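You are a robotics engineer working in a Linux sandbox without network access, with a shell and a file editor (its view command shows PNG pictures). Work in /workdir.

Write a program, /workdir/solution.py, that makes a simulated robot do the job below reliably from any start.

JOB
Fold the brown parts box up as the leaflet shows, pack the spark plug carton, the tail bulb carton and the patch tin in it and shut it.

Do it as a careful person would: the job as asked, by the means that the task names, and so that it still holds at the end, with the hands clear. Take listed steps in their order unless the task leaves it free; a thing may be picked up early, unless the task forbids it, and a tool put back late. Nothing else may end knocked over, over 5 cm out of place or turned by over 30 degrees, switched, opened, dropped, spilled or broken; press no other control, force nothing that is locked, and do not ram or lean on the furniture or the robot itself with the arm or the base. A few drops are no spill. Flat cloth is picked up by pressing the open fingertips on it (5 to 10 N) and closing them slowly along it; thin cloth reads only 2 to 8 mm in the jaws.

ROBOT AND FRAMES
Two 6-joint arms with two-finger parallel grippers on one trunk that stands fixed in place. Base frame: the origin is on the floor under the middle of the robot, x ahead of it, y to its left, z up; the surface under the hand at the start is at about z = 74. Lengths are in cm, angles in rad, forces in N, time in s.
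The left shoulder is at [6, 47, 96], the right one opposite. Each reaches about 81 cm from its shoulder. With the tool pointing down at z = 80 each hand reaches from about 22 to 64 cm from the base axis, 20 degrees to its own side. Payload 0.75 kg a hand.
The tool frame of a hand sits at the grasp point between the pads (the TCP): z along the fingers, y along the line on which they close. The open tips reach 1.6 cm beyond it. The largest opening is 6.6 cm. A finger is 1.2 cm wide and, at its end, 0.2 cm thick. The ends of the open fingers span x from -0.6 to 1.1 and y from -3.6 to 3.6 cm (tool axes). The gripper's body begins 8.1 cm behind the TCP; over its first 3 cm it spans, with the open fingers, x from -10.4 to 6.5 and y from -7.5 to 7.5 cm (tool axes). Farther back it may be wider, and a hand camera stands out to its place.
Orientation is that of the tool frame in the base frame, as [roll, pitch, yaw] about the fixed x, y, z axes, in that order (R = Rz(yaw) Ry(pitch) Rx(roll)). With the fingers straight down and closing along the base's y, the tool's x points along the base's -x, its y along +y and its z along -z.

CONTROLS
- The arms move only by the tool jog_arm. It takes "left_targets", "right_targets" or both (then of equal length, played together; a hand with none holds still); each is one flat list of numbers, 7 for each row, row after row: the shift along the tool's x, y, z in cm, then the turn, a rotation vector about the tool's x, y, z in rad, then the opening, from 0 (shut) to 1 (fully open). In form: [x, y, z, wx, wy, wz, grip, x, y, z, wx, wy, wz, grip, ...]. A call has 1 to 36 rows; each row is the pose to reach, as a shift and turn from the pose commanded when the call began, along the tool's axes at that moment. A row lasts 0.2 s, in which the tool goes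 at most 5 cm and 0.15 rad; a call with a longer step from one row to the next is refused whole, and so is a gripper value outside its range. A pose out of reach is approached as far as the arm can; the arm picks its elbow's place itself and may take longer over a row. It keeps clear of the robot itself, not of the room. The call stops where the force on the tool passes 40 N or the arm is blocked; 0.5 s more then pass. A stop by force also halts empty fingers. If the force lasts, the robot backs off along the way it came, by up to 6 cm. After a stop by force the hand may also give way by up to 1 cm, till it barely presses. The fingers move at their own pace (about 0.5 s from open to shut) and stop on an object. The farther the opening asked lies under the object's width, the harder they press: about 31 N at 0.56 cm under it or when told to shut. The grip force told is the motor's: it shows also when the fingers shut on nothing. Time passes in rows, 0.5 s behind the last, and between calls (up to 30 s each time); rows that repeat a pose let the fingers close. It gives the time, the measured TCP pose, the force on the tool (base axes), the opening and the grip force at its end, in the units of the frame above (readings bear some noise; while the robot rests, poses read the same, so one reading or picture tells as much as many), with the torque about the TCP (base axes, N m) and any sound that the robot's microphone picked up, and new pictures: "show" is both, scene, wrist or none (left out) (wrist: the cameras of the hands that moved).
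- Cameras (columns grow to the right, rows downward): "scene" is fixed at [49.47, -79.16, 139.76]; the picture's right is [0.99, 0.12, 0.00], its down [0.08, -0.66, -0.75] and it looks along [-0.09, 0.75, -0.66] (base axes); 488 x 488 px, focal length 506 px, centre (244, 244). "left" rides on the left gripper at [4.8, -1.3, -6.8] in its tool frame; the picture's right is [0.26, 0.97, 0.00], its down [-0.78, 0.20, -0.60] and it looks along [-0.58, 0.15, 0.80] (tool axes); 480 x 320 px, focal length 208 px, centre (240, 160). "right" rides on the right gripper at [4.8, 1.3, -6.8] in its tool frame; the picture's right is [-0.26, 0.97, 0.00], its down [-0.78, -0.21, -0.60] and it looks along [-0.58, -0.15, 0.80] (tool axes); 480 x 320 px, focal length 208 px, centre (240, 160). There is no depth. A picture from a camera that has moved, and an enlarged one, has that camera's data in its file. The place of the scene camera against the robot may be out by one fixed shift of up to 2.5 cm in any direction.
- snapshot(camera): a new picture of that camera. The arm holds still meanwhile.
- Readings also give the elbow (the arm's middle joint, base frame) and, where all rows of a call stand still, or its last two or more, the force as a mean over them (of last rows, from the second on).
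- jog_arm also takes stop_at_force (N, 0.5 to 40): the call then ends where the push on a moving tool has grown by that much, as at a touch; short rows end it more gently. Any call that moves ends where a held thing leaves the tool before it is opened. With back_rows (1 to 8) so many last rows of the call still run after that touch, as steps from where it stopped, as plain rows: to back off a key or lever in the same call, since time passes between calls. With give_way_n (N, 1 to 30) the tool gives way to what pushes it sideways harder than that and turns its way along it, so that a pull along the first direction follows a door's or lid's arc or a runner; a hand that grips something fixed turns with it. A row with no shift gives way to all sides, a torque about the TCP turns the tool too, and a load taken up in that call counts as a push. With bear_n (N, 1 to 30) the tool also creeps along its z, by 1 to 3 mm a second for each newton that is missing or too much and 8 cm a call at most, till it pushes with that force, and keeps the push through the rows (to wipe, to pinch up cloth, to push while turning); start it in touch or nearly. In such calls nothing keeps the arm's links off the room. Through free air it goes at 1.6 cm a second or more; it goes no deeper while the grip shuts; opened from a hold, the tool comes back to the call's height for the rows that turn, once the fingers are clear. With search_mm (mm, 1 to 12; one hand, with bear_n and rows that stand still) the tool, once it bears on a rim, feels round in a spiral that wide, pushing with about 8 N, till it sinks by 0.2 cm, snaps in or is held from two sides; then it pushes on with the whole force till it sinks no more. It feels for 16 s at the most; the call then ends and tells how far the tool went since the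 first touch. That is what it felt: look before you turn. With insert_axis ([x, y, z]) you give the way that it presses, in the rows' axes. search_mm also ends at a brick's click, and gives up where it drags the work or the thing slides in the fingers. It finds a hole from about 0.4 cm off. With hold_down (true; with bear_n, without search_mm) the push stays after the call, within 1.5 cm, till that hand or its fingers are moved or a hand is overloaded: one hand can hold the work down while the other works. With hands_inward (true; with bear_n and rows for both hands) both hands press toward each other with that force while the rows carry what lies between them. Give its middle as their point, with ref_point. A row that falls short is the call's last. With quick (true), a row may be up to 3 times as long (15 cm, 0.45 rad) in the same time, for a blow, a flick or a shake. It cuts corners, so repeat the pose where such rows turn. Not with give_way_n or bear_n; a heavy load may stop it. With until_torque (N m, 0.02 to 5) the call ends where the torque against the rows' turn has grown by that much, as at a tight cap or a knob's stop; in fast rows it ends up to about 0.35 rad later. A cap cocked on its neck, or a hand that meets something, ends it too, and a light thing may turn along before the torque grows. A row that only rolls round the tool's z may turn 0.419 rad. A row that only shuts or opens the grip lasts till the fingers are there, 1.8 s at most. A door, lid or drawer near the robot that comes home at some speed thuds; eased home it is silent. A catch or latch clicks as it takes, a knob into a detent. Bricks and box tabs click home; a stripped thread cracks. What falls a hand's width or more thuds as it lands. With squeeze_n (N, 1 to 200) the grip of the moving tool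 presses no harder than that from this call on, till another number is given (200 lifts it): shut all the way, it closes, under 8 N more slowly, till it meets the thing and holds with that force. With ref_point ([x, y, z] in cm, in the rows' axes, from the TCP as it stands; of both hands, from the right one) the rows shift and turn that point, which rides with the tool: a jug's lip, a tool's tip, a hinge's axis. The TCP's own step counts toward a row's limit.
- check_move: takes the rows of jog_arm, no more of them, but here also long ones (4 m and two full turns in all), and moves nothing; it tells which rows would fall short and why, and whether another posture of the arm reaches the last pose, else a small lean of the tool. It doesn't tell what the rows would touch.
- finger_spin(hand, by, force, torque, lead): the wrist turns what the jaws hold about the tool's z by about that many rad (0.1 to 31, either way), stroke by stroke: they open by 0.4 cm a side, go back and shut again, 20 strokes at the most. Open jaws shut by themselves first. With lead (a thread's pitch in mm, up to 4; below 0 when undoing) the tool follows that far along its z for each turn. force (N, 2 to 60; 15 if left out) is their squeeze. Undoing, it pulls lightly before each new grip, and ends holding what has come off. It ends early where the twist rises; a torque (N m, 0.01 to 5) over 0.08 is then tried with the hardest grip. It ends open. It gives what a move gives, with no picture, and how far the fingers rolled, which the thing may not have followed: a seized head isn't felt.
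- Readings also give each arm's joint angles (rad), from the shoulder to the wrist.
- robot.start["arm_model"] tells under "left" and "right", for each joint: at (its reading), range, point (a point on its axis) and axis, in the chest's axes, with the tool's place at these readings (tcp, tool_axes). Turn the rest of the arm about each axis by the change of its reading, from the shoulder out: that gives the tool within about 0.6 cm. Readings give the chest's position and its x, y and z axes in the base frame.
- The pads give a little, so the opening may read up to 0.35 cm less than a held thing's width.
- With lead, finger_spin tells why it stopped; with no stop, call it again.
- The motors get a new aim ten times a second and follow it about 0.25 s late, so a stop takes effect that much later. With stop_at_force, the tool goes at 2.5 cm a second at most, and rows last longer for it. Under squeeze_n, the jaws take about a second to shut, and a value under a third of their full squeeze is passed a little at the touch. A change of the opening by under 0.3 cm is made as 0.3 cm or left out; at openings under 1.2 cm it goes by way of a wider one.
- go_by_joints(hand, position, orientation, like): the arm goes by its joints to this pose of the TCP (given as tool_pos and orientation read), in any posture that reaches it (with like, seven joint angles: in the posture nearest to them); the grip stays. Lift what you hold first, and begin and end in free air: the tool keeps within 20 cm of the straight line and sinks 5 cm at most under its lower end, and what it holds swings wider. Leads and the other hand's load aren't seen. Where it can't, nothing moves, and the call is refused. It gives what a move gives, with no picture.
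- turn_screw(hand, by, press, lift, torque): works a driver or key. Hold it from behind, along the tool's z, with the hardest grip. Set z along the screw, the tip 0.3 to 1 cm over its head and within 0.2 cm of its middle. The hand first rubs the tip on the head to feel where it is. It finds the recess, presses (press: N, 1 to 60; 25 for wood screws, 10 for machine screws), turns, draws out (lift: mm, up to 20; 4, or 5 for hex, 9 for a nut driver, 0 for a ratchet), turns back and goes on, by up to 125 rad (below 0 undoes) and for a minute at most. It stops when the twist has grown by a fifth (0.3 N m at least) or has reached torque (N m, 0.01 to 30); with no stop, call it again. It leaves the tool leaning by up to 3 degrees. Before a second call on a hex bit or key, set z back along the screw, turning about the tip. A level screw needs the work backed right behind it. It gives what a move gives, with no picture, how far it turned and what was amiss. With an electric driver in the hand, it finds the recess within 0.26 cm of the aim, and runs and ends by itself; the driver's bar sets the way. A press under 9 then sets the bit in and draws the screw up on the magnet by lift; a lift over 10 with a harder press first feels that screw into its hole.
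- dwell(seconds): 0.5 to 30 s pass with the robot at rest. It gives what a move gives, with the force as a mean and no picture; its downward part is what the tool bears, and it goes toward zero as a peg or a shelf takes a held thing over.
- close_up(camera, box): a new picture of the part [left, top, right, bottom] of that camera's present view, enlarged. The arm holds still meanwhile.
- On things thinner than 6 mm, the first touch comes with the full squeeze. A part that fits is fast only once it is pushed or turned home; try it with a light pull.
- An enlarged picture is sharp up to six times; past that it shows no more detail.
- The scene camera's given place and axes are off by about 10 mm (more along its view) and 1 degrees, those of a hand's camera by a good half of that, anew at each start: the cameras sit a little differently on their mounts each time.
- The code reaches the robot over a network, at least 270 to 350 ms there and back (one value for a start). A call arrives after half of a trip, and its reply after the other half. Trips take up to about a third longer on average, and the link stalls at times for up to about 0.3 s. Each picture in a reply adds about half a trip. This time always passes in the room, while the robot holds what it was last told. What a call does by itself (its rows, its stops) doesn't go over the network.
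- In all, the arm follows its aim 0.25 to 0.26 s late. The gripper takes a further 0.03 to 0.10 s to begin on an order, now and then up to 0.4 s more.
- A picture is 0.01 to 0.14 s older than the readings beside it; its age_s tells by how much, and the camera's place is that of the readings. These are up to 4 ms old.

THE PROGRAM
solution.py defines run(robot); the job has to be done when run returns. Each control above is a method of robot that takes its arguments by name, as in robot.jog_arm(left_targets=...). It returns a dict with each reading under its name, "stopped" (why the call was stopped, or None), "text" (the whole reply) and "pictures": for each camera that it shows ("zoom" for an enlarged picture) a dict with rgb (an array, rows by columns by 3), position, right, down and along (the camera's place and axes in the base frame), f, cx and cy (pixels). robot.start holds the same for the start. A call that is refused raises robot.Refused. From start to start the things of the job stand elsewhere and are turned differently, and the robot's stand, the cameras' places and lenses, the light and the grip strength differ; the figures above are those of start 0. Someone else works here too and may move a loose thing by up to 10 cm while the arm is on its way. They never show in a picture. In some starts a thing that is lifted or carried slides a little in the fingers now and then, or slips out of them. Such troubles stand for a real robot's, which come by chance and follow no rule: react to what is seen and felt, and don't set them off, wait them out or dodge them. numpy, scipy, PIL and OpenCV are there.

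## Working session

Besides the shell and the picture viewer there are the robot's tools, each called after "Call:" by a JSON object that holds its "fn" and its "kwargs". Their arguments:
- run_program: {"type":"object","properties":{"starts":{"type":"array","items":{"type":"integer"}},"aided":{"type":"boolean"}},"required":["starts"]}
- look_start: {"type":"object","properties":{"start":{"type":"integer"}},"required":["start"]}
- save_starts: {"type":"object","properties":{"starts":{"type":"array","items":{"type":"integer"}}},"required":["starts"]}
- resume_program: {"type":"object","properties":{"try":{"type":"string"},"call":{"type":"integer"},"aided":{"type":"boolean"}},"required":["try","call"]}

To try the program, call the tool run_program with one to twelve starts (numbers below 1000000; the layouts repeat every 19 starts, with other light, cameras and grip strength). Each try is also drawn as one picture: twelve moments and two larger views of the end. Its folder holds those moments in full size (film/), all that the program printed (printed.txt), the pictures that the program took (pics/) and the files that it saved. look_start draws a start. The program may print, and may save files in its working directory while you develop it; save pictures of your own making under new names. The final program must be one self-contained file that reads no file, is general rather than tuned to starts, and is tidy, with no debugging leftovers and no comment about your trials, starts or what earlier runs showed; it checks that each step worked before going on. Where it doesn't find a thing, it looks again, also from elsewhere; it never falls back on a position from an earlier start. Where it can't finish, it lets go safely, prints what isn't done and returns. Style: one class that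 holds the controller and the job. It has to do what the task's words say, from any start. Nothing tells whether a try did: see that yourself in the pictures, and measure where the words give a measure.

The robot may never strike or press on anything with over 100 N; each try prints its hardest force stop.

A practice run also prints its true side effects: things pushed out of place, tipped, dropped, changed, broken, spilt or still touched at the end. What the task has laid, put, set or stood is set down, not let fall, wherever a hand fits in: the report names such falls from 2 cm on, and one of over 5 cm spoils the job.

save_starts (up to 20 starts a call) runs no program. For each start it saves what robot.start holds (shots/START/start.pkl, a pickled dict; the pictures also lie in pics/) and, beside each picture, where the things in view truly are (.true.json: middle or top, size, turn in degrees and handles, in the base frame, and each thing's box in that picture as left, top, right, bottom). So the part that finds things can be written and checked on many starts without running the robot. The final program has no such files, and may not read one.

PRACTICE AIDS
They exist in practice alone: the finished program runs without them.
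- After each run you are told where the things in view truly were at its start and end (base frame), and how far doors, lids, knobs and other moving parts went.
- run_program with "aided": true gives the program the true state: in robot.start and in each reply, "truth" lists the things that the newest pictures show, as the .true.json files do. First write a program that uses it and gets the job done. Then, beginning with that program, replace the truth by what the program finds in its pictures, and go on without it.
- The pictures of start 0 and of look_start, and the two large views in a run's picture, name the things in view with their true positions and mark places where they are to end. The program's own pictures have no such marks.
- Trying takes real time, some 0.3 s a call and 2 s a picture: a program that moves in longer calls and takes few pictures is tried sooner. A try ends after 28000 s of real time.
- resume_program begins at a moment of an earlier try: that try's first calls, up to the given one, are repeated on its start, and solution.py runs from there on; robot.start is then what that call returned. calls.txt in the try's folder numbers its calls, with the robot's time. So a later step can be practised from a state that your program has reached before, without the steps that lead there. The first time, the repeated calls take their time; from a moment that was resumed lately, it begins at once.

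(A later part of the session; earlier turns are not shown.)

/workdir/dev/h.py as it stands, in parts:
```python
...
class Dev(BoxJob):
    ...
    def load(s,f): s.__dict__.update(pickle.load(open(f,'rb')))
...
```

```bash
cd /workdir; python3 - <<'E'
import json,glob
for x in json.load(open('shots/0/pics/000_scene.true.json'))['things']:
    print({k:v for k,v in x.items() if k not in('box','bbox')})
E
```

```text
{'name': 'brown parts box', 'centre': [41.0, 0.4, 74.1], 'size': [19.3, 15.3, 0.3], 'yaw': 140.0, 'tilt': 0, 'foot_top_z': [74.0, 74.3]}
{'name': 'spark plug carton', 'centre': [34.9, 30.4, 75.2], 'size': [8.5, 2.4, 2.4], 'yaw': -156.0, 'tilt': 0, 'foot_top_z': [74.0, 76.4]}
{'name': 'brown parts box inside', 'top': [40.9, 0.3, 74.3], 'size': [16.6, 11.6], 'yaw': 140.0}
{'name': 'tail bulb carton', 'centre': [50.9, 29.5, 75.3], 'size': [5.8, 2.8, 2.6], 'yaw': -24.0, 'tilt': 0, 'foot_top_z': [74.0, 76.6]}
{'name': 'patch tin', 'centre': [48.5, -41.1, 75.0], 'size': [7.5, 4.6, 2.0], 'yaw': -18.0, 'tilt': 0, 'foot_top_z': [74.0, 76.0]}
{'name': 'brown parts box back wall', 'centre': [34.4, -7.4, 74.1], 'moves': 'turns', 'axis': [-0.77, 0.64, 0.0], 'pivot': [36.1, -5.4, 74.1], 'now': -0.0, 'shut_open': [90.0, 0.0]}
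{'name': 'brown parts box lid', 'centre': [28.2, -14.9, 74.1], 'moves': 'turns', 'axis': [-0.77, 0.64, 0.0], 'pivot': [32.8, -9.4, 74.1], 'now': -0.0, 'shut_open': [90.0, 0.0]}
{'name': 'brown parts box left back ear', 'centre': [43.9, -15.2, 74.1], 'handles': [[41.7, -16.2, 74.1]], 'moves': 'turns', 'axis': [-0.77, 0.64, 0.0], 'pivot': [45.7, -13.0, 74.1], 'now': 0.0, 'shut_open': [90.0, 0.0]}
{'name': 'brown parts box left lid wing', 'centre': [36.6, -22.2, 74.1], 'handles': [[37.0, -24.2, 74.1]], 'moves': 'turns', 'axis': [-0.64, -0.77, 0.0], 'pivot': [35.3, -20.8, 74.1], 'now': 0.0, 'shut_open': [90.0, 0.0]}
{'name': 'brown parts box right lid wing', 'centre': [19.5, -8.0, 74.1], 'handles': [[17.5, -7.9, 74.1]], 'moves': 'turns', 'axis': [0.64, 0.77, 0.0], 'pivot': [21.2, -9.0, 74.1], 'now': 0.0, 'shut_open': [90.0, 0.0]}
{'name': 'brown parts box right back ear', 'centre': [25.1, 0.4, 74.1], 'handles': [[24.0, -1.5, 74.1]], 'moves': 'turns', 'axis': [-0.77, 0.64, 0.0], 'pivot': [26.9, 2.7, 74.1], 'now': 0.0, 'shut_open': [90.0, 0.0]}
{'name': 'brown parts box lid flap', 'centre': [22.3, -22.0, 74.1], 'handles': [[21.4, -23.1, 74.1]], 'moves': 'turns', 'axis': [-0.77, 0.64, 0.0], 'pivot': [23.7, -20.4, 74.1], 'now': 0.0, 'shut_open': [90.0, 0.0]}
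{'name': 'brown parts box right front ear', 'centre': [38.1, 16.1, 74.1], 'handles': [[39.9, 17.6, 74.1]], 'moves': 'turns', 'axis': [0.77, -0.64, 0.0], 'pivot': [36.2, 13.9, 74.1], 'now': -0.0, 'shut_open': [90.0, 0.0]}
{'name': 'brown parts box left side', 'centre': [50.4, -7.4, 74.1], 'moves': 'turns', 'axis': [-0.64, -0.77, 0.0], 'pivot': [48.4, -5.7, 74.1], 'now': 0.0, 'shut_open': [90.0, 0.0]}
{'name': 'brown parts box right side', 'centre': [31.6, 8.3, 74.1], 'moves': 'turns', 'axis': [0.64, 0.77, 0.0], 'pivot': [33.6, 6.6, 74.1], 'now': 0.0, 'shut_open': [90.0, 0.0]}
{'name': 'brown parts box wall top', 'centre': [49.4, 10.5, 74.1], 'moves': 'turns', 'axis': [0.77, -0.64, 0.0], 'pivot': [49.1, 10.3, 74.1], 'now': -0.0, 'shut_open': [90.0, 0.0]}
```

```bash
cd /workdir; ls; ls *.png 2>/dev/null | head -30; grep -l -i "leaflet" runs/*/solution.py runs/*/printed.txt 2>/dev/null | head; ls runs/001* runs/002* runs/003* runs/002*/pics runs/001*/pics runs/003*/pics| head -60
```

```text
dev
pics
runs
shots
solution.py
src
start0
tools
runs/071_start0/solution.py
runs/071_start11/solution.py
runs/071_start2/solution.py
runs/072_start0/solution.py
runs/072_start11/solution.py
runs/073_start0/solution.py
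runs/073_start11/solution.py
runs/074_start11/solution.py
runs/075_start11/solution.py
runs/076_start11/solution.py
runs/002_start6:
calls.txt
film
film.png
pics
printed.txt
solution.py

runs/002_start6/pics:
000_left.json
000_left.png
000_right.json
000_right.png
000_scene.json
000_scene.png
001_zoom.json
001_zoom.png
002_zoom.json
002_zoom.png
003_zoom.json
003_zoom.png
004_zoom.json
004_zoom.png
005_zoom.json
005_zoom.png
006_zoom.json
006_zoom.png

runs/003_start16:
calls.txt
film
film.png
pics
printed.txt
solution.py

runs/003_start16/pics:
000_left.json
000_left.png
000_right.json
000_right.png
000_scene.json
000_scene.png
001_zoom.json
001_zoom.png
002_zoom.json
002_zoom.png
003_zoom.json
003_zoom.png
004_zoom.json
004_zoom.png
005_zoom.json
005_zoom.png
006_zoom.json
006_zoom.png
007_zoom.json
007_zoom.png
008_zoom.json
008_zoom.png
009_zoom.jsonls: cannot access 'runs/001*': No such file or directory
ls: cannot access 'runs/001*/pics': No such file or directory
```

View /workdir/start0/pics/000_scene.png

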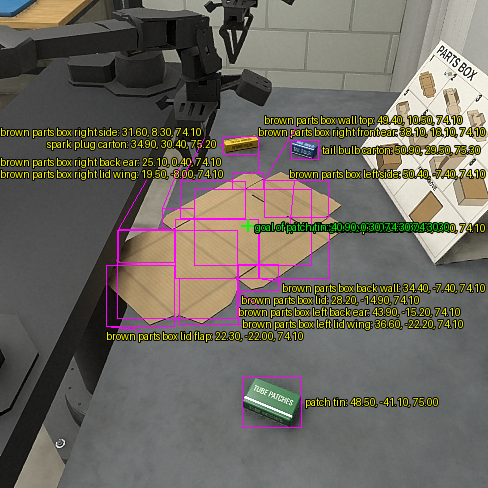

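```bash
cd /workdir; ls pics | head -50; ls runs | head -12
```

```text
a.png
all0.png
all12.png
b.png
t1.pkl
002_start6
003_start16
003_start9
004_start16
005_start11
006_start11
007_start11
008_start18
009_start18
010_start11
011_start11
011_start9
```

```bash
cd /workdir; cat tools/mont.py; sed -n 1,40p runs/003_start16/solution.py | cut -c1-200; sed -n 1,40p runs/004_start16/solution.py | cut -c1-200; ls runs/004_start16/pics
```

```text
import sys
from PIL import Image, ImageDraw
out=sys.argv[1]; cols=int(sys.argv[2]); sc=float(sys.argv[3]); fs=sys.argv[4:]
ims=[Image.open(f).convert('RGB') for f in fs]
w=int(max(i.size[0] for i in ims)*sc); h=int(max(i.size[1] for i in ims)*sc)
W=Image.new('RGB',(w*cols,h*((len(ims)+cols-1)//cols)))
for j,(im,f) in enumerate(zip(ims,fs)):
    im=im.resize((int(im.size[0]*sc),int(im.size[1]*sc)),Image.LANCZOS)
    ImageDraw.Draw(im).text((3,3),f.split('/')[-1][:-4],fill=(255,255,0))
    W.paste(im,((j%cols)*w,(j//cols)*h))
W.save(out)
def run(robot):
    s=robot.start['pictures']['scene']
    if abs(s['position'][0]-12.66)<1:
        for c in [(30,190),(65,160),(97,138),(127,122),(52,225),(88,195),(120,172),(146,155),(92,245),(155,200)]:
            robot.close_up(camera="scene", box=[max(0,c[0]-30),c[1]-30,max(0,c[0]-30)+60,c[1]+30])
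    else:
        robot.close_up(camera="scene", box=[190,165,360,335])
        for x in (190,270):
            for y in (170,250):
                robot.close_up(camera="scene", box=[x,y,x+90,y+90])
import numpy as np, pickle
from scipy.spatial.transform import Rotation as Rot
def run(robot):
    np.set_printoptions(precision=2,suppress=True)
    print([m for m in dir(robot) if not m.startswith('_')])
    r=robot.jog_arm(left_targets=[0,0,3,0,0,0,1, 0,0,6,0,0,0,1, 0,0,9,0,0,0,1, 0,0,12,0,0,0,1], show='none')
    print(r['text']); print(list(r.keys()))
    r=robot.dwell(seconds=1); print(r['text'])
    def zoom(p,h=45):
        s=robot.start['pictures']['scene']; d=np.array(p)-s['position']
        u=s['cx']+s['f']*(d@s['right'])/(d@s['along']); v=s['cy']+s['f']*(d@s['down'])/(d@s['along'])
        z=robot.close_up(camera='scene',box=[int(u-h),int(v-h),int(u+h),int(v+h)])
    zoom(np.array(r['left_tool_pos'])+[0,0,7],100)
    for k in range(4):
        rows=[]
        for i in range(1,3): rows+=[0,0,0,0,0,0.39*i,1 if k<2 else 0]
        r=robot.jog_arm(left_targets=rows+rows[-7:]*3, show='none')
        print(r['left_tool_pos'],r['left_orientation'],r['left_joint angles'],r['left_width'],r['clock'])
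        zoom(np.array(r['left_tool_pos'])+[0,0,7],100)
    r=robot.snapshot(camera='left'); print(r['text'])
    r=robot.check_move(left_targets=[-60,0,0,0,0,0,1]); print(r)
000_left.json
000_left.png
000_right.json
000_right.png
000_scene.json
000_scene.png
003_zoom.json
003_zoom.png
006_zoom.json
006_zoom.png
008_zoom.json
008_zoom.png
010_zoom.json
010_zoom.png
013_zoom.json
013_zoom.png
014_left.json
014_left.png
```

```bash
cd /workdir; python3 tools/mont.py pics/a.png 5 0.55 runs/003_start16/pics/0{01,02,03,04,05,06,07,08,09,10}_zoom.png; python3 -c "
from PIL import Image; print(Image.open('pics/a.png').size)"
```

```text
(1340, 536)
```

View /workdir/pics/a.png

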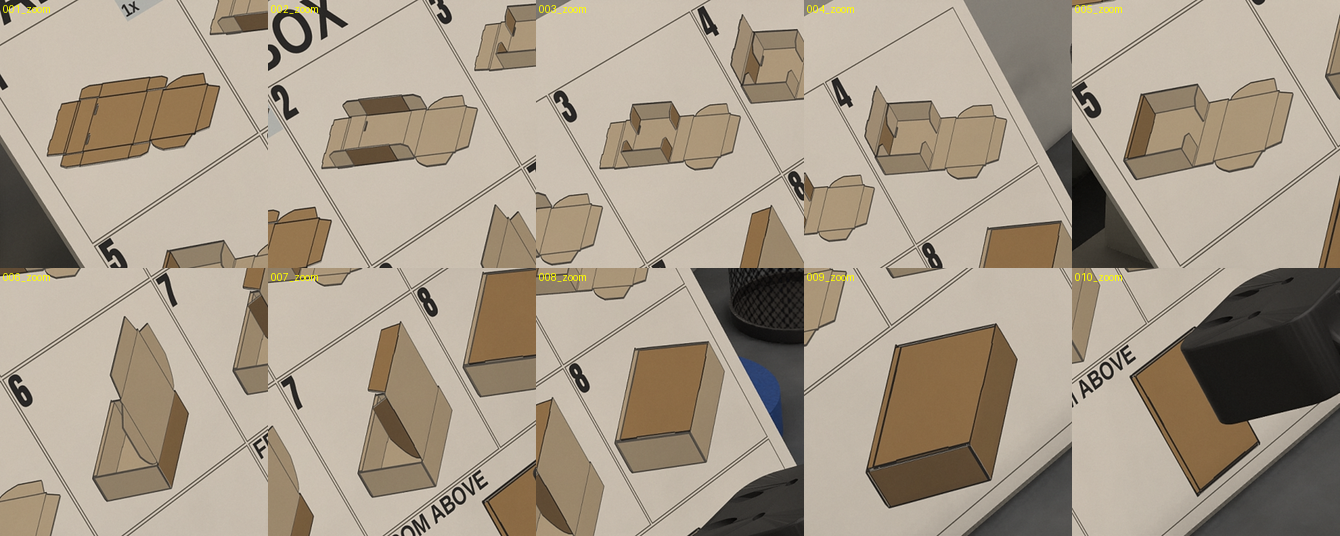

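```bash
cd /workdir; for i in 20 21 22 23 24; do echo "--- e$i"; cat dev/e$i.py | cut -c1-230; done; sed -n 1,18p dev/prim.py | cut -c1-200
```

```text
--- e20
def run(robot):
    d=Dev(robot); d.load('/workdir/runs/060_start11/flap.pkl'); d.fix(); d.hide=('Rbe','Lbe','Rs','Ls','Rfe','Lfe','fw','top','in')
    hold(d,'left',0,-1,0,P=12,R=d.jaw((0,-1,0),(-1,0,0),8,-20)[0],loc=TIP); d.fix()
    k=Pinch(d,'right',(0,0,0),(0,1,0),(-1,0,0),3); k.side=0
    at=lambda b,f:(*chain(b,0,f,r=2.9),b+f-90,0,0,0)
    k.go(at(2,75),at(5,60),at(10,50),at(20,42),at(30,40),step=1.5,tag='up')
    k.go(at(45,40),at(60,40),step=1.5,tag='up')
    k.go(at(45,48),at(30,55),step=1.5,tag='back'); letgo(d,'right',3,5); d.zoom(d.B(0,8,8),22)
    ro=-45; on=lambda b,l,s,ro=ro:(*chain(b,l,0,s=s,off=.35),ro,0,0,0)
    k.go((31,16,-20,0,0,0),(29,6,ro,0,0,0),on(15,0,12.5),tag='behind')
    k.go(*[on(b,0,12.5) for b in(30,40,50,60,70,80,90)],step=1.5,tag='90'); d.zoom(d.B(0,8,8),22)
    k.go(*[on(b,0,12.5) for b in(80,70,60,50,40)],step=1.5,tag='40')
    unhold(d,'left',10); d.fix(); d.save('open')
    R=d.jaw((1,0,0),(0,1,0),45)[0]
    d.travel('left',((0,-9,13),R,.9),loc=TIP); d.tip('left',[((0,-7.4,6.5),R)]); d.settle('left'); d.tip('left',[((0,-7.4,5.8),R),((0,-7.4,5.8),R,N,(0,0,-12))],step=.5,rest=2); d.rep('left','hold')
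    k.go(*[on(b,0,12.5) for b in(50,60,70,80,90)],step=1.5,tag='90')
    k.go(*[on(90,l,12.5-l/10) for l in(10,20,30,40,50,56)],step=1.5,tag='lid'); d.zoom(d.B(0,2,6),20); d.save('half')
--- e21
def run(robot):
    d=Dev(robot); d.load('/workdir/runs/062_start11/half.pkl'); d.fix(); d.hide=('Rbe','Lbe','Rs','Ls','Rfe','Lfe','fw','top','in','Rw','Lw')
    k=Pinch(d,'right',(0,0,0),(0,1,0),(-1,0,0),3); k.side=0
    R=d.aim['left'][1]; L=lambda ws,tag='',**kw:(d.tip('left',[((0,y,z),R,N,(0,f,-p)) for y,z,f,p in ws],**kw),d.rep('left',tag))
    L([(-7.4,5.8,0,0),(-10,8,0,0),(-12.5,13,0,0),(-11,16,0,0),(-6.3,16,0,0)],'above'); d.settle('left')
    L([(-6.3,13.5,0,0),(-6.4,12,0,1.5)],'on flap',step=.7,rest=2)
    k.go((5,12,-45,0),(12,8,-27,0),(12,1,-27,0),tag='away'); d.settle('right')
    k.go((8.3,.8,-27,0),step=1,tag='behind'); d.settle('right'); k.go((8.3,.2,-27,0),(8.3,.2,-27,0,15),step=.5,rest=2,tag='stop'); d.zoom(d.B(0,0,6),18); d.save('backed')
    for z,f in((10.2,3),(8.7,4.5),(7.7,5),(6.9,5),(6.3,5)):
        L([(-6.3,z,f,1)],'push',step=.5,rest=2)
    d.zoom(d.B(0,0,6),18)
    L([(-6.6,6.4,0,0),(-9,8,0,0),(-9,12,0,0),(-4.5,12,0,0)],'off',step=1); d.zoom(d.B(0,0,6),18)
    L([(-4.5,7,0,0),(-5,5.5,0,3),(-5,5.5,0,10)],'down',step=.7,rest=2); d.zoom(d.B(0,0,6),18)
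    k.go((8.3,.2,-27,0,0),(11,3,-27,0),(14,12,-27,0),tag='away')
    L([(-5,5.5,0,0),(-5,12,0,0)],'free',step=1); d.call('dwell',seconds=10); park(d,'right'); d.zoom(d.B(0,0,6),18); d.hide=(); print(d.ang())
--- e22
def run(robot):
    d=Dev(robot); d.load('/workdir/runs/063_start11/backed.pkl'); d.hide=('Rbe','Lbe','Rs','Ls','Rfe','Lfe','fw','top','in','Rw','Lw'); d.digits=1
    k=Pinch(d,'right',(0,0,0),(0,1,0),(-1,0,0),3); k.side=0
    R=d.aim['left'][1]
    def L(ws,tag='',**kw):
        d.tip('left',[((0,y,z),R,N,(0,f,-p)) for y,z,f,p in ws],**kw)
        b,l,f=[d.truth[n]['now'] for n in('back wall','lid','lid flap')]; v=d.at('left')-d.toB(d.truth['box']['centre'])*[1,1,0]; v=v[1:]-chain(b,l,0); a=rad(b+l+f)
        d.rep('left','r %.2f off %.2f'%(v@[np.cos(a),np.sin(a)],v@[np.sin(a),-np.cos(a)]))
    k.go((8.3,.2,-27,0,0),(8.6,.8,-25,0,0),(9.5,.8,-12,0,0),tag='shift',step=1); d.settle('right'); k.go((9.5,.2,-12,0),(9.5,.2,-12,0,15),step=.5,rest=2,tag='stop')
    W=A([(-6.4,11.5,2),(-6.4,10.3,2.5),(-6.3,9.3,3),(-6.1,8.5,4),(-5.9,8,5),(-5.7,7.5,6)])
    for t in np.arange(0,5.01,.25):
        y,z,f=[np.interp(t,range(6),W[:,i]) for i in range(3)]
        L([(y,z,f,1)],'push',step=.3,rest=1,show='wrist' if t%1==0 else 'none')
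        if d.seen.get('lid',{}).get('now',90)<50: return
--- e23
def run(robot):
    d=Dev(robot); d.load('/workdir/runs/062_start11/half.pkl'); d.fix(); d.hide=('Rbe','Lbe','Rs','Ls','Rfe','Lfe','fw','top','in','Rw','Lw'); d.digits=1
    k=Pinch(d,'right',(0,0,0),(0,1,0),(-1,0,0),3); k.side=0
    d.tip('left',[((0,-7.4,5.8),N,N,(0,0,0)),((0,-11,9),),((0,-14,14),)])
    v=Pinch(d,'left',(0,0,0),(0,-1,0),(-1,0,0),8); v.side=1
    def L(ws,tag='',w=4.2,ro=-40,**kw):
        d.go(left=[(*v.way(-y,z,ro,w)[:3],d.bR@[0,f,-p]) for y,z,f,p in ws],**kw)
        b,l,f=[d.truth[n]['now'] for n in('back wall','lid','lid flap')]; x=d.at('left')-d.toB(d.truth['box']['centre'])*[1,1,0]; x=x[1:]-chain(b,l,0); a=rad(b+l+f)
        d.rep('left',tag+' r %.2f off %.2f'%(x@[np.cos(a),np.sin(a)],x@[np.sin(a),-np.cos(a)]))
    L([(-13,17,0,0),(-6.4,16,0,0)],'above'); d.settle('left')
    L([(-6.4,13.5,0,0),(-6.6,12,0,.5)],'on flap',step=.7,rest=2)
    k.go((5,12,-45,0),(12,8,-12,0),(12,1,-12,0),tag='away'); d.settle('right')
    k.go((9.2,.8,-12,0),step=1,tag='behind'); d.settle('right'); k.go((9.2,.2,-12,0),(9.2,.2,-12,0,15),step=.5,rest=2,tag='stop'); d.zoom(d.B(0,0,6),18); d.save('backed')
    for y,z,f in((-6.6,10.5,1),(-6.5,9.3,1.5),(-6.3,8.5,2),(-6,8,2.5),(-5.7,7.6,3),(-5.4,7.2,4),(-5.4,6.8,4),(-5.5,6.4,4),(-5.7,6,4)):
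        L([(y,z,f,.5)],'push',step=.5,rest=1)
        if d.seen.get('lid',{}).get('now',90)<50: return
    d.zoom(d.B(0,0,6),18); d.save('in')
--- e24
def run(robot):
    d=Dev(robot); d.load('/workdir/runs/069_start11/pressed.pkl'); d.hide=('Rbe','Lbe','Rs','Ls','Rfe','Lfe','Rw','Lw'); d.digits=1
    v=Pinch(d,'left',(0,0,0),(0,-1,0),(-1,0,0),8); v.side=1
    d.go(left=[v.way(8.5,2.8,-40,4.2,0),v.way(9,6,-40,4.2,0),v.way(11,12,-40,4.2,0)],step=1); d.fix()
    v.side=0
    v.go((5,11,-10,0),(5,8.5,-10,0),tag='over'); d.settle('left')
    for z,P in((7,1),(6.5,2),(6,3),(5.5,3),(5.4,6),(5.4,10)):
        v.go((5,z,-10,0,P),step=.4,rest=2,tag='press')
    d.call('dwell',seconds=4); d.zoom(d.B(0,0,3),15)
    v.go((5,5.4,-10,0,0),(5,12,-10,0,0),tag='free'); d.call('dwell',seconds=10); d.zoom(d.B(0,0,3),15); d.hide=(); print(d.ang()); d.call('dwell',seconds=30);  d.zoom(d.B(0,0,3),15); print(d.ang()); print(d.truth)
U=A([0,0,1.]); N=None
class Pinch:
    """one hand pivoting about a fingertip, in the plane square to a crease"""
    def __init__(s,d,h,hinge,n,e,tilt):
        s.d,s.h,s.hinge,s.n,s.e=d,h,A(hinge,float),A(n,float),e; s.tilt=tilt if callable(tilt) else (lambda r:tilt); s.sg=d.jaw(n,e,10)[1]; s.side=-1
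    def way(s,u,z,roll,w,P=0,grip=None):
        d=s.d; t=s.tilt(roll); R,_=d.jaw(s.n,s.e,t,roll); d.loc[s.h]=A([.85 if t>0 else -.15,s.side*s.sg*w/2,1.65])
        return (d.B(*(s.hinge+s.n*u+U*z))-R@d.loc[s.h],R,min(1,w/6.6) if grip is None else grip,A([0,0,-P]))
    def go(s,*ws,tag=None,**k):
        s.d.go(**{s.h:[s.way(*w) for w in ws]},**k)
        if tag is not None: s.rep(tag)
    def share(s):
        r=s.d.r; h=s.h; t=A(r[h+'_ft_torque'])@(s.d.bR@np.cross(s.n,U))*100
        return .5+t/max(r[h+'_force'][2],5)/max(r[h+'_width'],3)
    def rep(s,tag):
        d,h=s.d,s.h; p,R=d.read(h); w=d.r[h+'_width']; f=lambda k:d.toB(p+R@[.85,k*s.sg*w/2,1.65])-s.hinge
        g=lambda v:'(%.2f %.2f %.2f)'%(v@s.n,v@unit(s.e),v[2])
        print(d.n,tag,'in',g(f(-1)),'out',g(f(1)),'w',w,'sh %.1f'%s.share(),'F',A(d.r[h+'_force']).round().astype(int),d.ang())
```

```bash
cd /workdir; for r in 067 068 069 070; do echo "== $r"; cut -c1-200 runs/${r}_start11/printed.txt | tail -32; done
```

```text
== 067
284 shift in (9.53 0.05 0.76) out (9.53 0.05 0.76) w 0.0 sh 0.2 F [-2 -2  2] bw=90.5 lid=59.0 flap=62.6 box(-0.0,0.3,0.1) y178 t0
285 stop in (9.53 -0.09 -0.22) out (9.53 -0.09 -0.22) w 0.0 sh 0.5 F [ 5  5 14] bw=90.5 lid=59.1 flap=62.6 box(-0.0,0.3,0.1) y178 t0
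286 r 2.33 off 0.34 l [ 0.17 -6.35 11.27] err [ 0.16  0.06 -0.22] F [ 0 -1  1] bw=90.4 lid=59.7 flap=66.2 box(0.2,0.5,0.1) y178 t0
287 r 2.25 off 0.33 l [ 0.18 -6.19 11.23] err [0.18 0.22 0.03] F [ 0 -1  2] bw=90.4 lid=59.5 flap=70.2 box(0.2,0.5,0.1) y178 t0
288 r 2.30 off 0.28 l [ 0.13 -6.17 10.86] err [ 0.13  0.24 -0.03] F [ 0 -3  2] bw=90.4 lid=60.2 flap=73.9 box(0.2,0.5,0.1) y178 t0
289 r 2.32 off 0.26 l [ 0.22 -6.17 10.6 ] err [0.21 0.24 0.  ] F [-1 -3  3] bw=90.4 lid=60.8 flap=76.5 box(0.2,0.5,0.1) y178 t0
290 r 2.29 off 0.33 l [ 0.15 -6.11 10.45] err [0.15 0.29 0.15] F [-1 -3  2] bw=90.5 lid=61.3 flap=78.7 box(0.2,0.6,0.1) y178 t0
291 r 2.29 off 0.37 l [ 0.09 -6.17 10.07] err [0.09 0.21 0.02] F [ 0 -4  3] bw=90.5 lid=62.6 flap=81.4 box(0.2,0.6,0.1) y178 t0
292 r 2.18 off 0.39 l [ 0.11 -6.14  9.96] err [0.1  0.21 0.16] F [-1 -4  4] bw=90.5 lid=63.3 flap=83.0 box(0.2,0.6,0.1) y178 t0
293 r 2.20 off 0.36 l [ 0.07 -6.12  9.78] err [0.07 0.2  0.23] F [-1 -3  3] bw=90.5 lid=63.7 flap=84.4 box(0.1,0.6,0.1) y177 t0
294 r 2.25 off 0.39 l [ 0.11 -6.17  9.44] err [0.11 0.13 0.14] F [-1 -4  2] bw=90.5 lid=64.7 flap=86.7 box(0.1,0.6,0.1) y177 t0
295 r 2.20 off 0.41 l [ 0.08 -6.12  9.31] err [0.08 0.13 0.21] F [-1 -4  2] bw=90.5 lid=65.2 flap=89.4 box(0.1,0.6,0.1) y177 t0
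296 r 2.05 off -12.59 l [ 1.29 -5.08  8.9 ] err [ 1.26  1.12 -0.  ] F [ 1 -1  1] bw=56.9 lid=38.4 flap=53.9 box(0.2,-6.0,0.2) y179 t0
== 068
277 above r 1.74 off 2.72 l [-0.06 -6.3  15.91] err [-0.08  0.11 -0.1 ] F [ 2 -2  2] bw=90.5 lid=52.9 flap=52.7 box(0.0,0.0,0.1) y178 t0
280 on flap r 2.65 off 0.31 l [-0.04 -6.75 12.15] err [-0.03 -0.17  0.16] F [0 0 2] bw=90.5 lid=55.8 flap=63.1 box(0.1,0.0,0.1) y178 t0
281 away in (12.02 0.13 1.02) out (12.02 0.13 1.02) w 0.0 sh 0.8 F [0 0 1] bw=90.5 lid=56.1 flap=63.1 box(0.1,0.0,0.1) y178 t0
282 behind in (9.18 0.21 0.84) out (9.18 0.21 0.84) w 0.0 sh 0.5 F [-1 -1  1] bw=90.5 lid=56.3 flap=63.1 box(0.1,0.0,0.1) y178 t0
285 stop in (9.29 -0.30 -0.15) out (9.29 -0.30 -0.15) w 0.0 sh 0.0 F [5 6 9] bw=90.5 lid=56.7 flap=63.1 box(0.1,0.0,0.1) y178 t0
saved backed at call 286
287 push r 2.64 off 0.26 l [ 0.06 -6.74 10.65] err [ 0.07 -0.14  0.15] F [-1 -1  2] bw=90.5 lid=60.4 flap=70.6 box(0.1,0.3,0.1) y178 t0
288 push r 2.69 off 0.22 l [ 0.08 -6.62  9.43] err [ 0.08 -0.12  0.13] F [-1 -2  2] bw=90.5 lid=63.4 flap=82.2 box(0.1,0.3,0.1) y178 t0
289 push r 2.66 off 0.21 l [ 0.1  -6.59  8.56] err [ 0.09 -0.28  0.05] F [ 1 -4  2] bw=90.5 lid=66.4 flap=87.3 box(0.1,0.3,0.1) y178 t0
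290 push r 2.59 off 0.17 l [ 0.09 -6.11  8.21] err [ 0.09 -0.1   0.21] F [ 1 -5  2] bw=90.4 lid=67.3 flap=98.2 box(0.1,0.3,0.1) y178 t0
291 push r 2.65 off 0.18 l [ 0.11 -5.77  7.74] err [ 0.12 -0.06  0.14] F [ 2 -5  2] bw=90.4 lid=68.6 flap=107.7 box(0.1,0.3,0.1) y178 t0
292 push r 2.66 off 0.16 l [ 0.06 -5.29  7.42] err [0.09 0.09 0.23] F [ 0 -6  2] bw=90.4 lid=69.9 flap=118.7 box(0.1,0.3,0.1) y178 t0
293 push r 2.69 off 0.17 l [ 0.11 -5.29  7.04] err [0.13 0.1  0.25] F [ 0 -5  3] bw=90.4 lid=71.4 flap=119.8 box(0.1,0.3,0.1) y178 t0
294 push r 2.93 off 0.20 l [ 0.36 -5.24  6.66] err [0.38 0.25 0.26] F [-2 -2  2] bw=90.5 lid=72.0 flap=120.8 box(0.3,0.3,0.2) y179 t0
295 push r 3.15 off 0.26 l [ 0.61 -5.35  6.3 ] err [0.62 0.34 0.31] F [-1 -2  2] bw=90.5 lid=72.5 flap=119.1 box(0.4,0.3,0.1) y-180 t0
saved in at call 296
== 069
297 push r 3.26 off 0.17 l [ 0.61 -5.73  5.84] err [0.61 0.37 0.14] F [ 0 -2  1] bw=90.5 lid=73.9 flap=110.7 box(0.3,0.3,0.1) y179 t0
298 push r 3.19 off 0.28 l [ 0.18 -6.57  5.75] err [0.19 0.03 0.15] F [-3  2 -1] bw=90.2 lid=75.1 flap=97.7 box(-0.0,0.3,0.1) y179 t0
299 push r 3.22 off 0.26 l [ 0.22 -7.43  5.83] err [0.23 0.06 0.23] F [-3  3 -1] bw=89.5 lid=75.4 flap=96.8 box(0.1,-0.6,0.1) y179 t0
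300 push r 3.25 off 0.29 l [ 0.22 -8.15  5.84] err [0.23 0.13 0.24] F [-2  3  0] bw=88.9 lid=75.9 flap=96.0 box(0.1,-1.3,0.1) y178 t0
302 down r 3.10 off 0.33 l [ 0.15 -8.13  5.41] err [0.16 0.32 0.82] F [ 1  2 12] bw=86.4 lid=80.7 flap=94.7 box(0.1,-1.4,0.2) y178 t0
303 down r 3.14 off 0.33 l [ 0.08 -7.89  5.25] err [0.09 0.53 1.66] F [ 3  0 18] bw=86.4 lid=81.0 flap=99.3 box(0.1,-1.4,0.1) y178 t0
304 down r 3.12 off 0.33 l [ 0.   -7.59  5.1 ] err [0.04 0.8  2.33] F [ 4 -3 22] bw=86.5 lid=81.4 flap=104.9 box(0.1,-1.4,0.1) y178 t0
305 down r 3.11 off 0.36 l [-0.05 -7.54  5.06] err [-0.01  0.84  2.38] F [ 5 -3 27] bw=86.5 lid=81.6 flap=106.3 box(0.1,-1.4,0.1) y178 t0
307 away in (14.00 -0.00 11.94) out (14.00 -0.00 11.94) w 0.0 sh -0.0 F [ 2  1 -2] bw=86.5 lid=81.7 flap=106.6 box(0.1,-1.4,0.1) y178 t0
saved pressed at call 309
310 free r -2.96 off 3.47 l [  0.17 -11.03  12.05] err [ 0.18 -0.02  0.05] F [-2  1 -2] bw=86.4 lid=80.4 flap=92.8 box(0.2,-2.2,0.1) y178 t0
Rs=89.8 Ls=89.8 Rfe=89.6 Lbe=89.4 fw=89.5 top=94.2 in=84.9 bw=86.4 lid=80.4 Rw=93.7 Lw=93.3 flap=92.8 box(0.2,-2.2,0.1) y178 t0
Rs=89.8 Ls=89.8 Rfe=89.6 Lbe=89.4 fw=89.5 top=94.2 in=84.9 bw=86.4 lid=80.4 Rw=93.7 Lw=93.3 flap=92.8 box(0.2,-2.2,0.1) y178 t0
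== 070
311 over in (4.93 -0.22 8.58) out (4.93 -0.22 8.58) w 0.0 sh 0.7 F [0 0 3] fw=89.5 top=94.3 in=84.9 bw=86.3 lid=80.3 flap=92.8 box(0.0,0.0,0.1) y178 t0
313 press in (5.19 -0.12 7.05) out (5.19 -0.12 7.05) w 0.0 sh 1.0 F [0 0 2] fw=89.5 top=94.3 in=84.9 bw=87.0 lid=86.3 flap=91.4 box(0.0,0.0,0.1) y178 t0
314 press in (5.32 -0.03 6.42) out (5.32 -0.03 6.42) w 0.0 sh 0.9 F [ 0 -1  2] fw=89.5 top=94.3 in=84.9 bw=87.2 lid=88.8 flap=90.0 box(0.0,0.0,0.1) y178 t0
315 press in (5.44 -0.16 5.57) out (5.44 -0.16 5.57) w 0.0 sh 1.1 F [0 0 2] fw=89.5 top=94.3 in=84.9 bw=87.5 lid=92.1 flap=87.5 box(0.0,-0.1,0.1) y178 t0
316 press in (5.42 -0.13 5.08) out (5.42 -0.13 5.08) w 0.0 sh 1.0 F [0 0 2] fw=89.5 top=94.3 in=84.9 bw=87.6 lid=94.0 flap=85.8 box(0.0,0.0,0.1) y178 t0
317 press in (5.55 -0.26 4.88) out (5.55 -0.26 4.88) w 0.0 sh 0.4 F [ 2 -2  4] fw=89.5 top=94.3 in=84.9 bw=87.7 lid=94.9 flap=84.8 box(0.1,-0.1,0.1) y178 t0
318 press in (5.58 -0.29 4.77) out (5.58 -0.29 4.77) w 0.0 sh 0.3 F [ 2 -3  9] fw=89.5 top=94.3 in=84.9 bw=87.9 lid=94.8 flap=84.9 box(0.1,-0.1,0.1) y178 t0
321 free in (4.88 0.18 12.03) out (4.88 0.18 12.03) w 0.0 sh -0.0 F [ 0 -1 -2] fw=89.5 top=94.3 in=84.9 bw=87.7 lid=94.9 flap=84.8 box(0.1,-0.1,0.2) y178 t0
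Rs=89.8 Ls=89.8 Rfe=89.6 Rbe=89.5 fw=89.5 top=94.3 in=84.9 bw=87.7 lid=94.9 Rw=93.3 Lw=92.9 flap=84.8 box(0.1,-0.1,0.2) y178 t0
Rs=89.8 Ls=89.8 Rfe=89.6 Rbe=89.5 fw=89.5 top=94.3 in=84.9 bw=87.7 lid=94.9 Rw=93.3 Lw=92.9 flap=84.8 box(0.1,-0.1,0.2) y178 t0
{'box': {'name': 'brown parts box', 'centre': [42.0, 1.9, 74.2], 'size': [19.3, 15.3, 0.3], 'yaw': 178.0, 'tilt': 0, 'foot_top_z': [74.0, 74.3]}, 'spark plug carton': {'name': 'spark plug carton', 'ce
```

```bash
cd /workdir; for r in 061 062 063 064; do echo "== $r"; sed -n '/^def run/,$p' runs/${r}_start11/solution.py | tail -9 | cut -c1-210; cut -c1-170 runs/${r}_start11/printed.txt | tail -22; done
```

```text
== 061
    d.zoom(d.B(0,8,8),22)
    k.go(at(75,45),at(60,50),at(50,55),step=1.5,tag='back'); letgo(d,'right',3,5); d.zoom(d.B(0,8,8),22)
    unhold(d,'left',10); d.fix(); d.save('open')
    R=d.jaw((1,0,0),(0,1,0),45)[0]
    d.travel('left',((0,-9,13),R,.9),loc=TIP); d.tip('left',[((0,-7.4,6.5),R)]); d.settle('left'); d.tip('left',[((0,-7.4,5.8),R),((0,-7.4,5.8),R,N,(0,0,-12))],step=.5,rest=2); d.rep('left','hold')
    ro=-45; on=lambda b,l,s,ro=ro:(*chain(b,l,0,s=s,off=.35),ro,0,0,0)
    k.go((24,22,-20,0,0,0),(24.5,14,ro,0,0,0),on(40,0,12.5),tag='behind')
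    k.go(*[on(b,0,12.5) for b in(50,60,70,80,90)],step=1.5,tag='90')
    k.go(*[on(90,l,12.5-l/10) for l in(10,20,30,40,50,56)],step=1.5,tag='lid'); d.zoom(d.B(0,2,6),20); d.save('half')
256 hold l [-0.44 -1.93  0.34] err [-0.45 -0.92  0.04] F [-3  2 16] Lw=94 flap=88 box(-0.1,-0.0,0.1) y177 t0
257 up in (23.79 0.15 12.54) out (23.99 0.15 12.58) w 0.2 sh 0.2 F [-4 -3 -1] lid=14 Lw=94 flap=69 box(0.0,0.0,0.1) y177 t0
Traceback (most recent call last):
  File "solution.py", line 333, in run
    k.go(*[at(b,90-b*.6) for b in bs],step=1.5,tag='up')
    ~~~~^^^^^^^^^^^^^^^^^^^^^^^^^^^^^^^^^^^^^^^^^^^^^^^^
  File "solution.py", line 230, in go
    s.d.go(**{s.h:[s.way(*w) for w in ws]},**k)
    ~~~~~~^^^^^^^^^^^^^^^^^^^^^^^^^^^^^^^^^^^^^
  File "solution.py", line 128, in go
    return s.send({h:s.rows(h,w,step,turn) for h,w in (('left',left),('right',right)) if w},**kw)
                     ~~~~~~^^^^^^^^^^^^^^^
  File "solution.py", line 100, in rows
    if q1 is None or (q1<QLO).any() or (q1>QHI).any(): raise RuntimeError(f'UNREACH {h} {pp} {q1}')
                                                       ^^^^^^^^^^^^^^^^^^^^^^^^^^^^^^^^^^^^^^^^^^^^
RuntimeError: UNREACH right [ 42.12 -11.    96.87] None
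== 062
    ro=-45; on=lambda b,l,s,ro=ro:(*chain(b,l,0,s=s,off=.35),ro,0,0,0)
    k.go((31,16,-20,0,0,0),(29,6,ro,0,0,0),on(15,0,12.5),tag='behind')
    k.go(*[on(b,0,12.5) for b in(30,40,50,60,70,80,90)],step=1.5,tag='90'); d.zoom(d.B(0,8,8),22)
    k.go(*[on(b,0,12.5) for b in(80,70,60,50,40)],step=1.5,tag='40')
    unhold(d,'left',10); d.fix(); d.save('open')
    R=d.jaw((1,0,0),(0,1,0),45)[0]
    d.travel('left',((0,-9,13),R,.9),loc=TIP); d.tip('left',[((0,-7.4,6.5),R)]); d.settle('left'); d.tip('left',[((0,-7.4,5.8),R),((0,-7.4,5.8),R,N,(0,0,-12))],step=.5,rest=2); d.rep('left','hold')
    k.go(*[on(b,0,12.5) for b in(50,60,70,80,90)],step=1.5,tag='90')
    k.go(*[on(90,l,12.5-l/10) for l in(10,20,30,40,50,56)],step=1.5,tag='lid'); d.zoom(d.B(0,2,6),20); d.save('half')
256 hold l [-0.52 -1.85  0.41] err [-0.52 -0.84  0.12] F [-3  2 16] Lw=94 flap=88 box(-0.1,0.1,0.1) y177 t0
257 up in (25.52 0.20 12.30) out (25.71 0.20 12.24) w 0.2 sh 0.9 F [-1 -2 -3] bw=19 lid=13 flap=40 box(0.0,0.0,0.1) y177 t0
258 up in (16.63 0.20 19.78) out (16.83 0.20 19.82) w 0.2 sh 0.5 F [-3 -3  0] bw=50 lid=14 flap=38 box(0.0,0.0,0.1) y177 t0
259 back in (24.67 0.23 12.71) out (24.87 0.24 12.70) w 0.2 sh 1.5 F [1 0 0] bw=26 lid=4 flap=56 box(0.0,0.0,0.1) y177 t0
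261 off r [-0.24 24.88 17.72] err [-0.49 -0.25  0.01] F [ 0  0 -2] bw=15 lid=-1 flap=53 box(0.0,0.0,0.1) y177 t0
263 behind in (26.29 0.90 4.12) out (26.29 0.90 4.12) w 0.0 sh -0.1 F [ -5 -10   4] bw=15 lid=-1 Lw=94 flap=57 box(-0.1,-0.2,0.1) y178 t0
264 90 in (8.14 0.44 17.68) out (8.14 0.44 17.68) w 0.0 sh 0.5 F [-3 -2  0] bw=81 lid=11 Rw=94 Lw=94 flap=53 box(-0.2,-0.3,0.1) y178 t0
266 40 in (21.19 0.14 11.14) out (21.19 0.14 11.14) w 0.0 sh 0.8 F [0 1 0] bw=41 lid=2 Rw=94 Lw=94 flap=53 box(-0.2,-0.3,0.1) y178 t0
saved open at call 267
272 hold l [-0.15 -7.46  5.87] err [-0.13 -0.06  0.07] F [ 1  0 17] bw=41 lid=1 Rw=94 Lw=94 flap=53 box(0.0,-0.1,0.2) y178 t0
273 90 in (8.13 0.37 17.55) out (8.13 0.37 17.55) w 0.0 sh 0.5 F [-2 -2  0] bw=83 lid=7 Rw=94 Lw=94 flap=53 box(-0.1,-0.1,0.2) y178 t0
274 lid in (2.01 0.40 9.57) out (2.01 0.40 9.57) w 0.0 sh 0.3 F [0 0 4] bw=90 lid=52 Rw=94 Lw=94 flap=53 box(-0.1,-0.1,0.1) y178 t0
saved half at call 275
== 063
    k.go((5,12,-45,0),(12,8,-27,0),(12,1,-27,0),tag='away'); d.settle('right')
    k.go((8.3,.8,-27,0),step=1,tag='behind'); d.settle('right'); k.go((8.3,.2,-27,0),(8.3,.2,-27,0,15),step=.5,rest=2,tag='stop'); d.zoom(d.B(0,0,6),18); d.save('backed')
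    for z,f in((10.2,3),(8.7,4.5),(7.7,5),(6.9,5),(6.3,5)):
        L([(-6.3,z,f,1)],'push',step=.5,rest=2)
    d.zoom(d.B(0,0,6),18)
    L([(-6.6,6.4,0,0),(-9,8,0,0),(-9,12,0,0),(-4.5,12,0,0)],'off',step=1); d.zoom(d.B(0,0,6),18)
    L([(-4.5,7,0,0),(-5,5.5,0,3),(-5,5.5,0,10)],'down',step=.7,rest=2); d.zoom(d.B(0,0,6),18)
    k.go((8.3,.2,-27,0,0),(11,3,-27,0),(14,12,-27,0),tag='away')
    L([(-5,5.5,0,0),(-5,12,0,0)],'free',step=1); d.call('dwell',seconds=10); park(d,'right'); d.zoom(d.B(0,0,6),18); d.hide=(); print(d.ang())
276 above l [ 0.07 -6.25 15.92] err [ 0.07  0.05 -0.07] F [ 2 -2  0] bw=90 lid=52 flap=53 box(0.0,0.0,0.1) y178 t0
277 on flap l [-0.1  -6.46 11.99] err [-0.1  -0.06 -0.01] F [ 0 -1  2] bw=90 lid=58 flap=62 box(-0.0,0.2,0.1) y178 t0
278 away in (11.95 0.15 1.09) out (11.95 0.15 1.09) w 0.0 sh 0.6 F [0 0 1] bw=90 lid=58 flap=63 box(-0.0,0.3,0.1) y178 t0
281 behind in (8.29 -0.03 0.70) out (8.29 -0.03 0.70) w 0.0 sh 0.4 F [-3 -1  1] bw=90 lid=59 flap=63 box(-0.0,0.3,0.1) y178 t0
282 stop in (8.42 -0.22 -0.12) out (8.42 -0.22 -0.12) w 0.0 sh -0.2 F [ 5  5 10] bw=90 lid=59 flap=63 box(-0.0,0.3,0.1) y178 t0
saved backed at call 283
284 push l [ 0.09 -6.07 10.4 ] err [0.09 0.22 0.2 ] F [-1 -3  3] bw=88 lid=65 flap=74 box(0.2,0.6,0.1) y178 t0
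285 push l [ 1.62 -4.76  8.64] err [ 1.58  1.54 -0.06] F [ 0 -2  2] bw=57 lid=38 flap=53 box(0.0,-4.2,0.1) y179 t0
286 push l [ 1.67 -4.77  7.62] err [ 1.63  1.52 -0.08] F [0 0 1] bw=57 lid=38 box(0.0,-4.2,0.1) y179 t0
287 push l [ 1.69 -4.74  6.93] err [1.65 1.56 0.02] F [0 0 1] bw=57 lid=38 box(0.0,-4.2,0.1) y179 t0
288 push l [ 1.7  -4.71  6.54] err [1.66 1.58 0.24] F [-1  0  1] bw=57 lid=38 box(0.0,-4.2,0.1) y179 t0
290 off l [ 0.05 -4.51 11.98] err [ 0.04 -0.   -0.02] F [ 3 -2  2] bw=57 lid=38 flap=53 box(0.0,-4.2,0.2) y179 t0
292 down l [ 0.3  -5.62  4.28] err [ 0.29 -0.58 -1.19] F [0 0 1] bw=57 lid=38 box(0.0,-4.2,0.2) y179 t0
294 away in (13.89 -0.14 11.91) out (13.89 -0.14 11.91) w 0.0 sh 0.2 F [ 3  1 -1] bw=49 lid=35 flap=53 box(0.0,-4.2,0.1) y179 t0
295 free l [-0.07 -4.93 11.97] err [-0.07  0.06 -0.03] F [-1 -1 -2] bw=49 lid=35 flap=53 box(0.0,-4.2,0.1) y179 t0
Rs=89 Ls=89 Rfe=90 Lbe=88 fw=90 top=81 in=98 lid=35 Rw=94 Lw=94 flap=53 box(0.0,-4.2,0.1) y179 t0
== 064
def run(robot):
    d=Dev(robot); d.load('/workdir/runs/063_start11/backed.pkl'); d.hide=('Rbe','Lbe','Rs','Ls','Rfe','Lfe','fw','top','in'); d.digits=1
    R=d.aim['left'][1]; L=lambda ws,tag='',**kw:(d.tip('left',[((0,y,z),R,N,(0,f,-p)) for y,z,f,p in ws],**kw),d.rep('left',tag))
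    for z,f in((11,2),(10.3,2.5),(9.7,3),(9.2,3),(8.7,3),(8.2,3),(7.7,3),(7.2,3),(6.7,3),(6.2,3)):
        L([(-6.4,z,f,1)],'push',step=.3,rest=2)
        if d.seen.get('lid',{}).get('now',90)<50: break
    d.zoom(d.B(0,0,6),18); d.save('in')
284 push l [ 0.11 -6.19 11.14] err [0.11 0.21 0.14] F [-1 -1  2] bw=88.7 lid=62.2 Rw=93.8 Lw=93.5 flap=65.5 box(0.1,0.6,0.2) y178 t0
285 push l [ 0.22 -6.2  10.23] err [ 0.21  0.21 -0.07] F [ 0 -3  3] bw=88.3 lid=65.5 Rw=93.8 Lw=93.5 flap=72.6 box(0.2,0.6,0.1) y179 t0
286 push l [ 0.12 -6.15  9.76] err [0.12 0.25 0.06] F [ 0 -3  3] bw=88.2 lid=66.7 Rw=93.8 Lw=93.5 flap=77.5 box(0.2,0.6,0.1) y178 t0
287 push l [ 0.09 -6.15  9.4 ] err [0.09 0.25 0.2 ] F [-1 -3  3] bw=88.1 lid=68.0 Rw=93.8 Lw=93.5 flap=81.6 box(0.1,0.6,0.1) y178 t0
288 push l [ 0.12 -6.19  8.88] err [0.12 0.21 0.18] F [-1 -4  3] bw=88.1 lid=69.7 Rw=93.8 Lw=93.5 flap=84.6 box(0.1,0.6,0.1) y178 t0
289 push l [ 0.05 -6.26  8.33] err [0.05 0.14 0.13] F [ 0 -4  3] bw=88.0 lid=72.2 Rw=93.8 Lw=93.5 flap=86.9 box(-0.0,0.6,0.1) y177 t0
290 push l [ 0.1  -6.38  7.77] err [0.09 0.02 0.08] F [-1 -5  3] bw=88.0 lid=74.5 Rw=93.8 Lw=93.5 flap=86.9 box(-0.0,0.6,0.1) y177 t0
291 push l [ 1.16 -5.39  7.16] err [ 1.14  1.01 -0.04] F [-1 -1  2] bw=58.4 lid=45.3 Rw=93.8 flap=53.3 box(0.0,-3.0,0.2) y178 t0
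saved in at call 292
```

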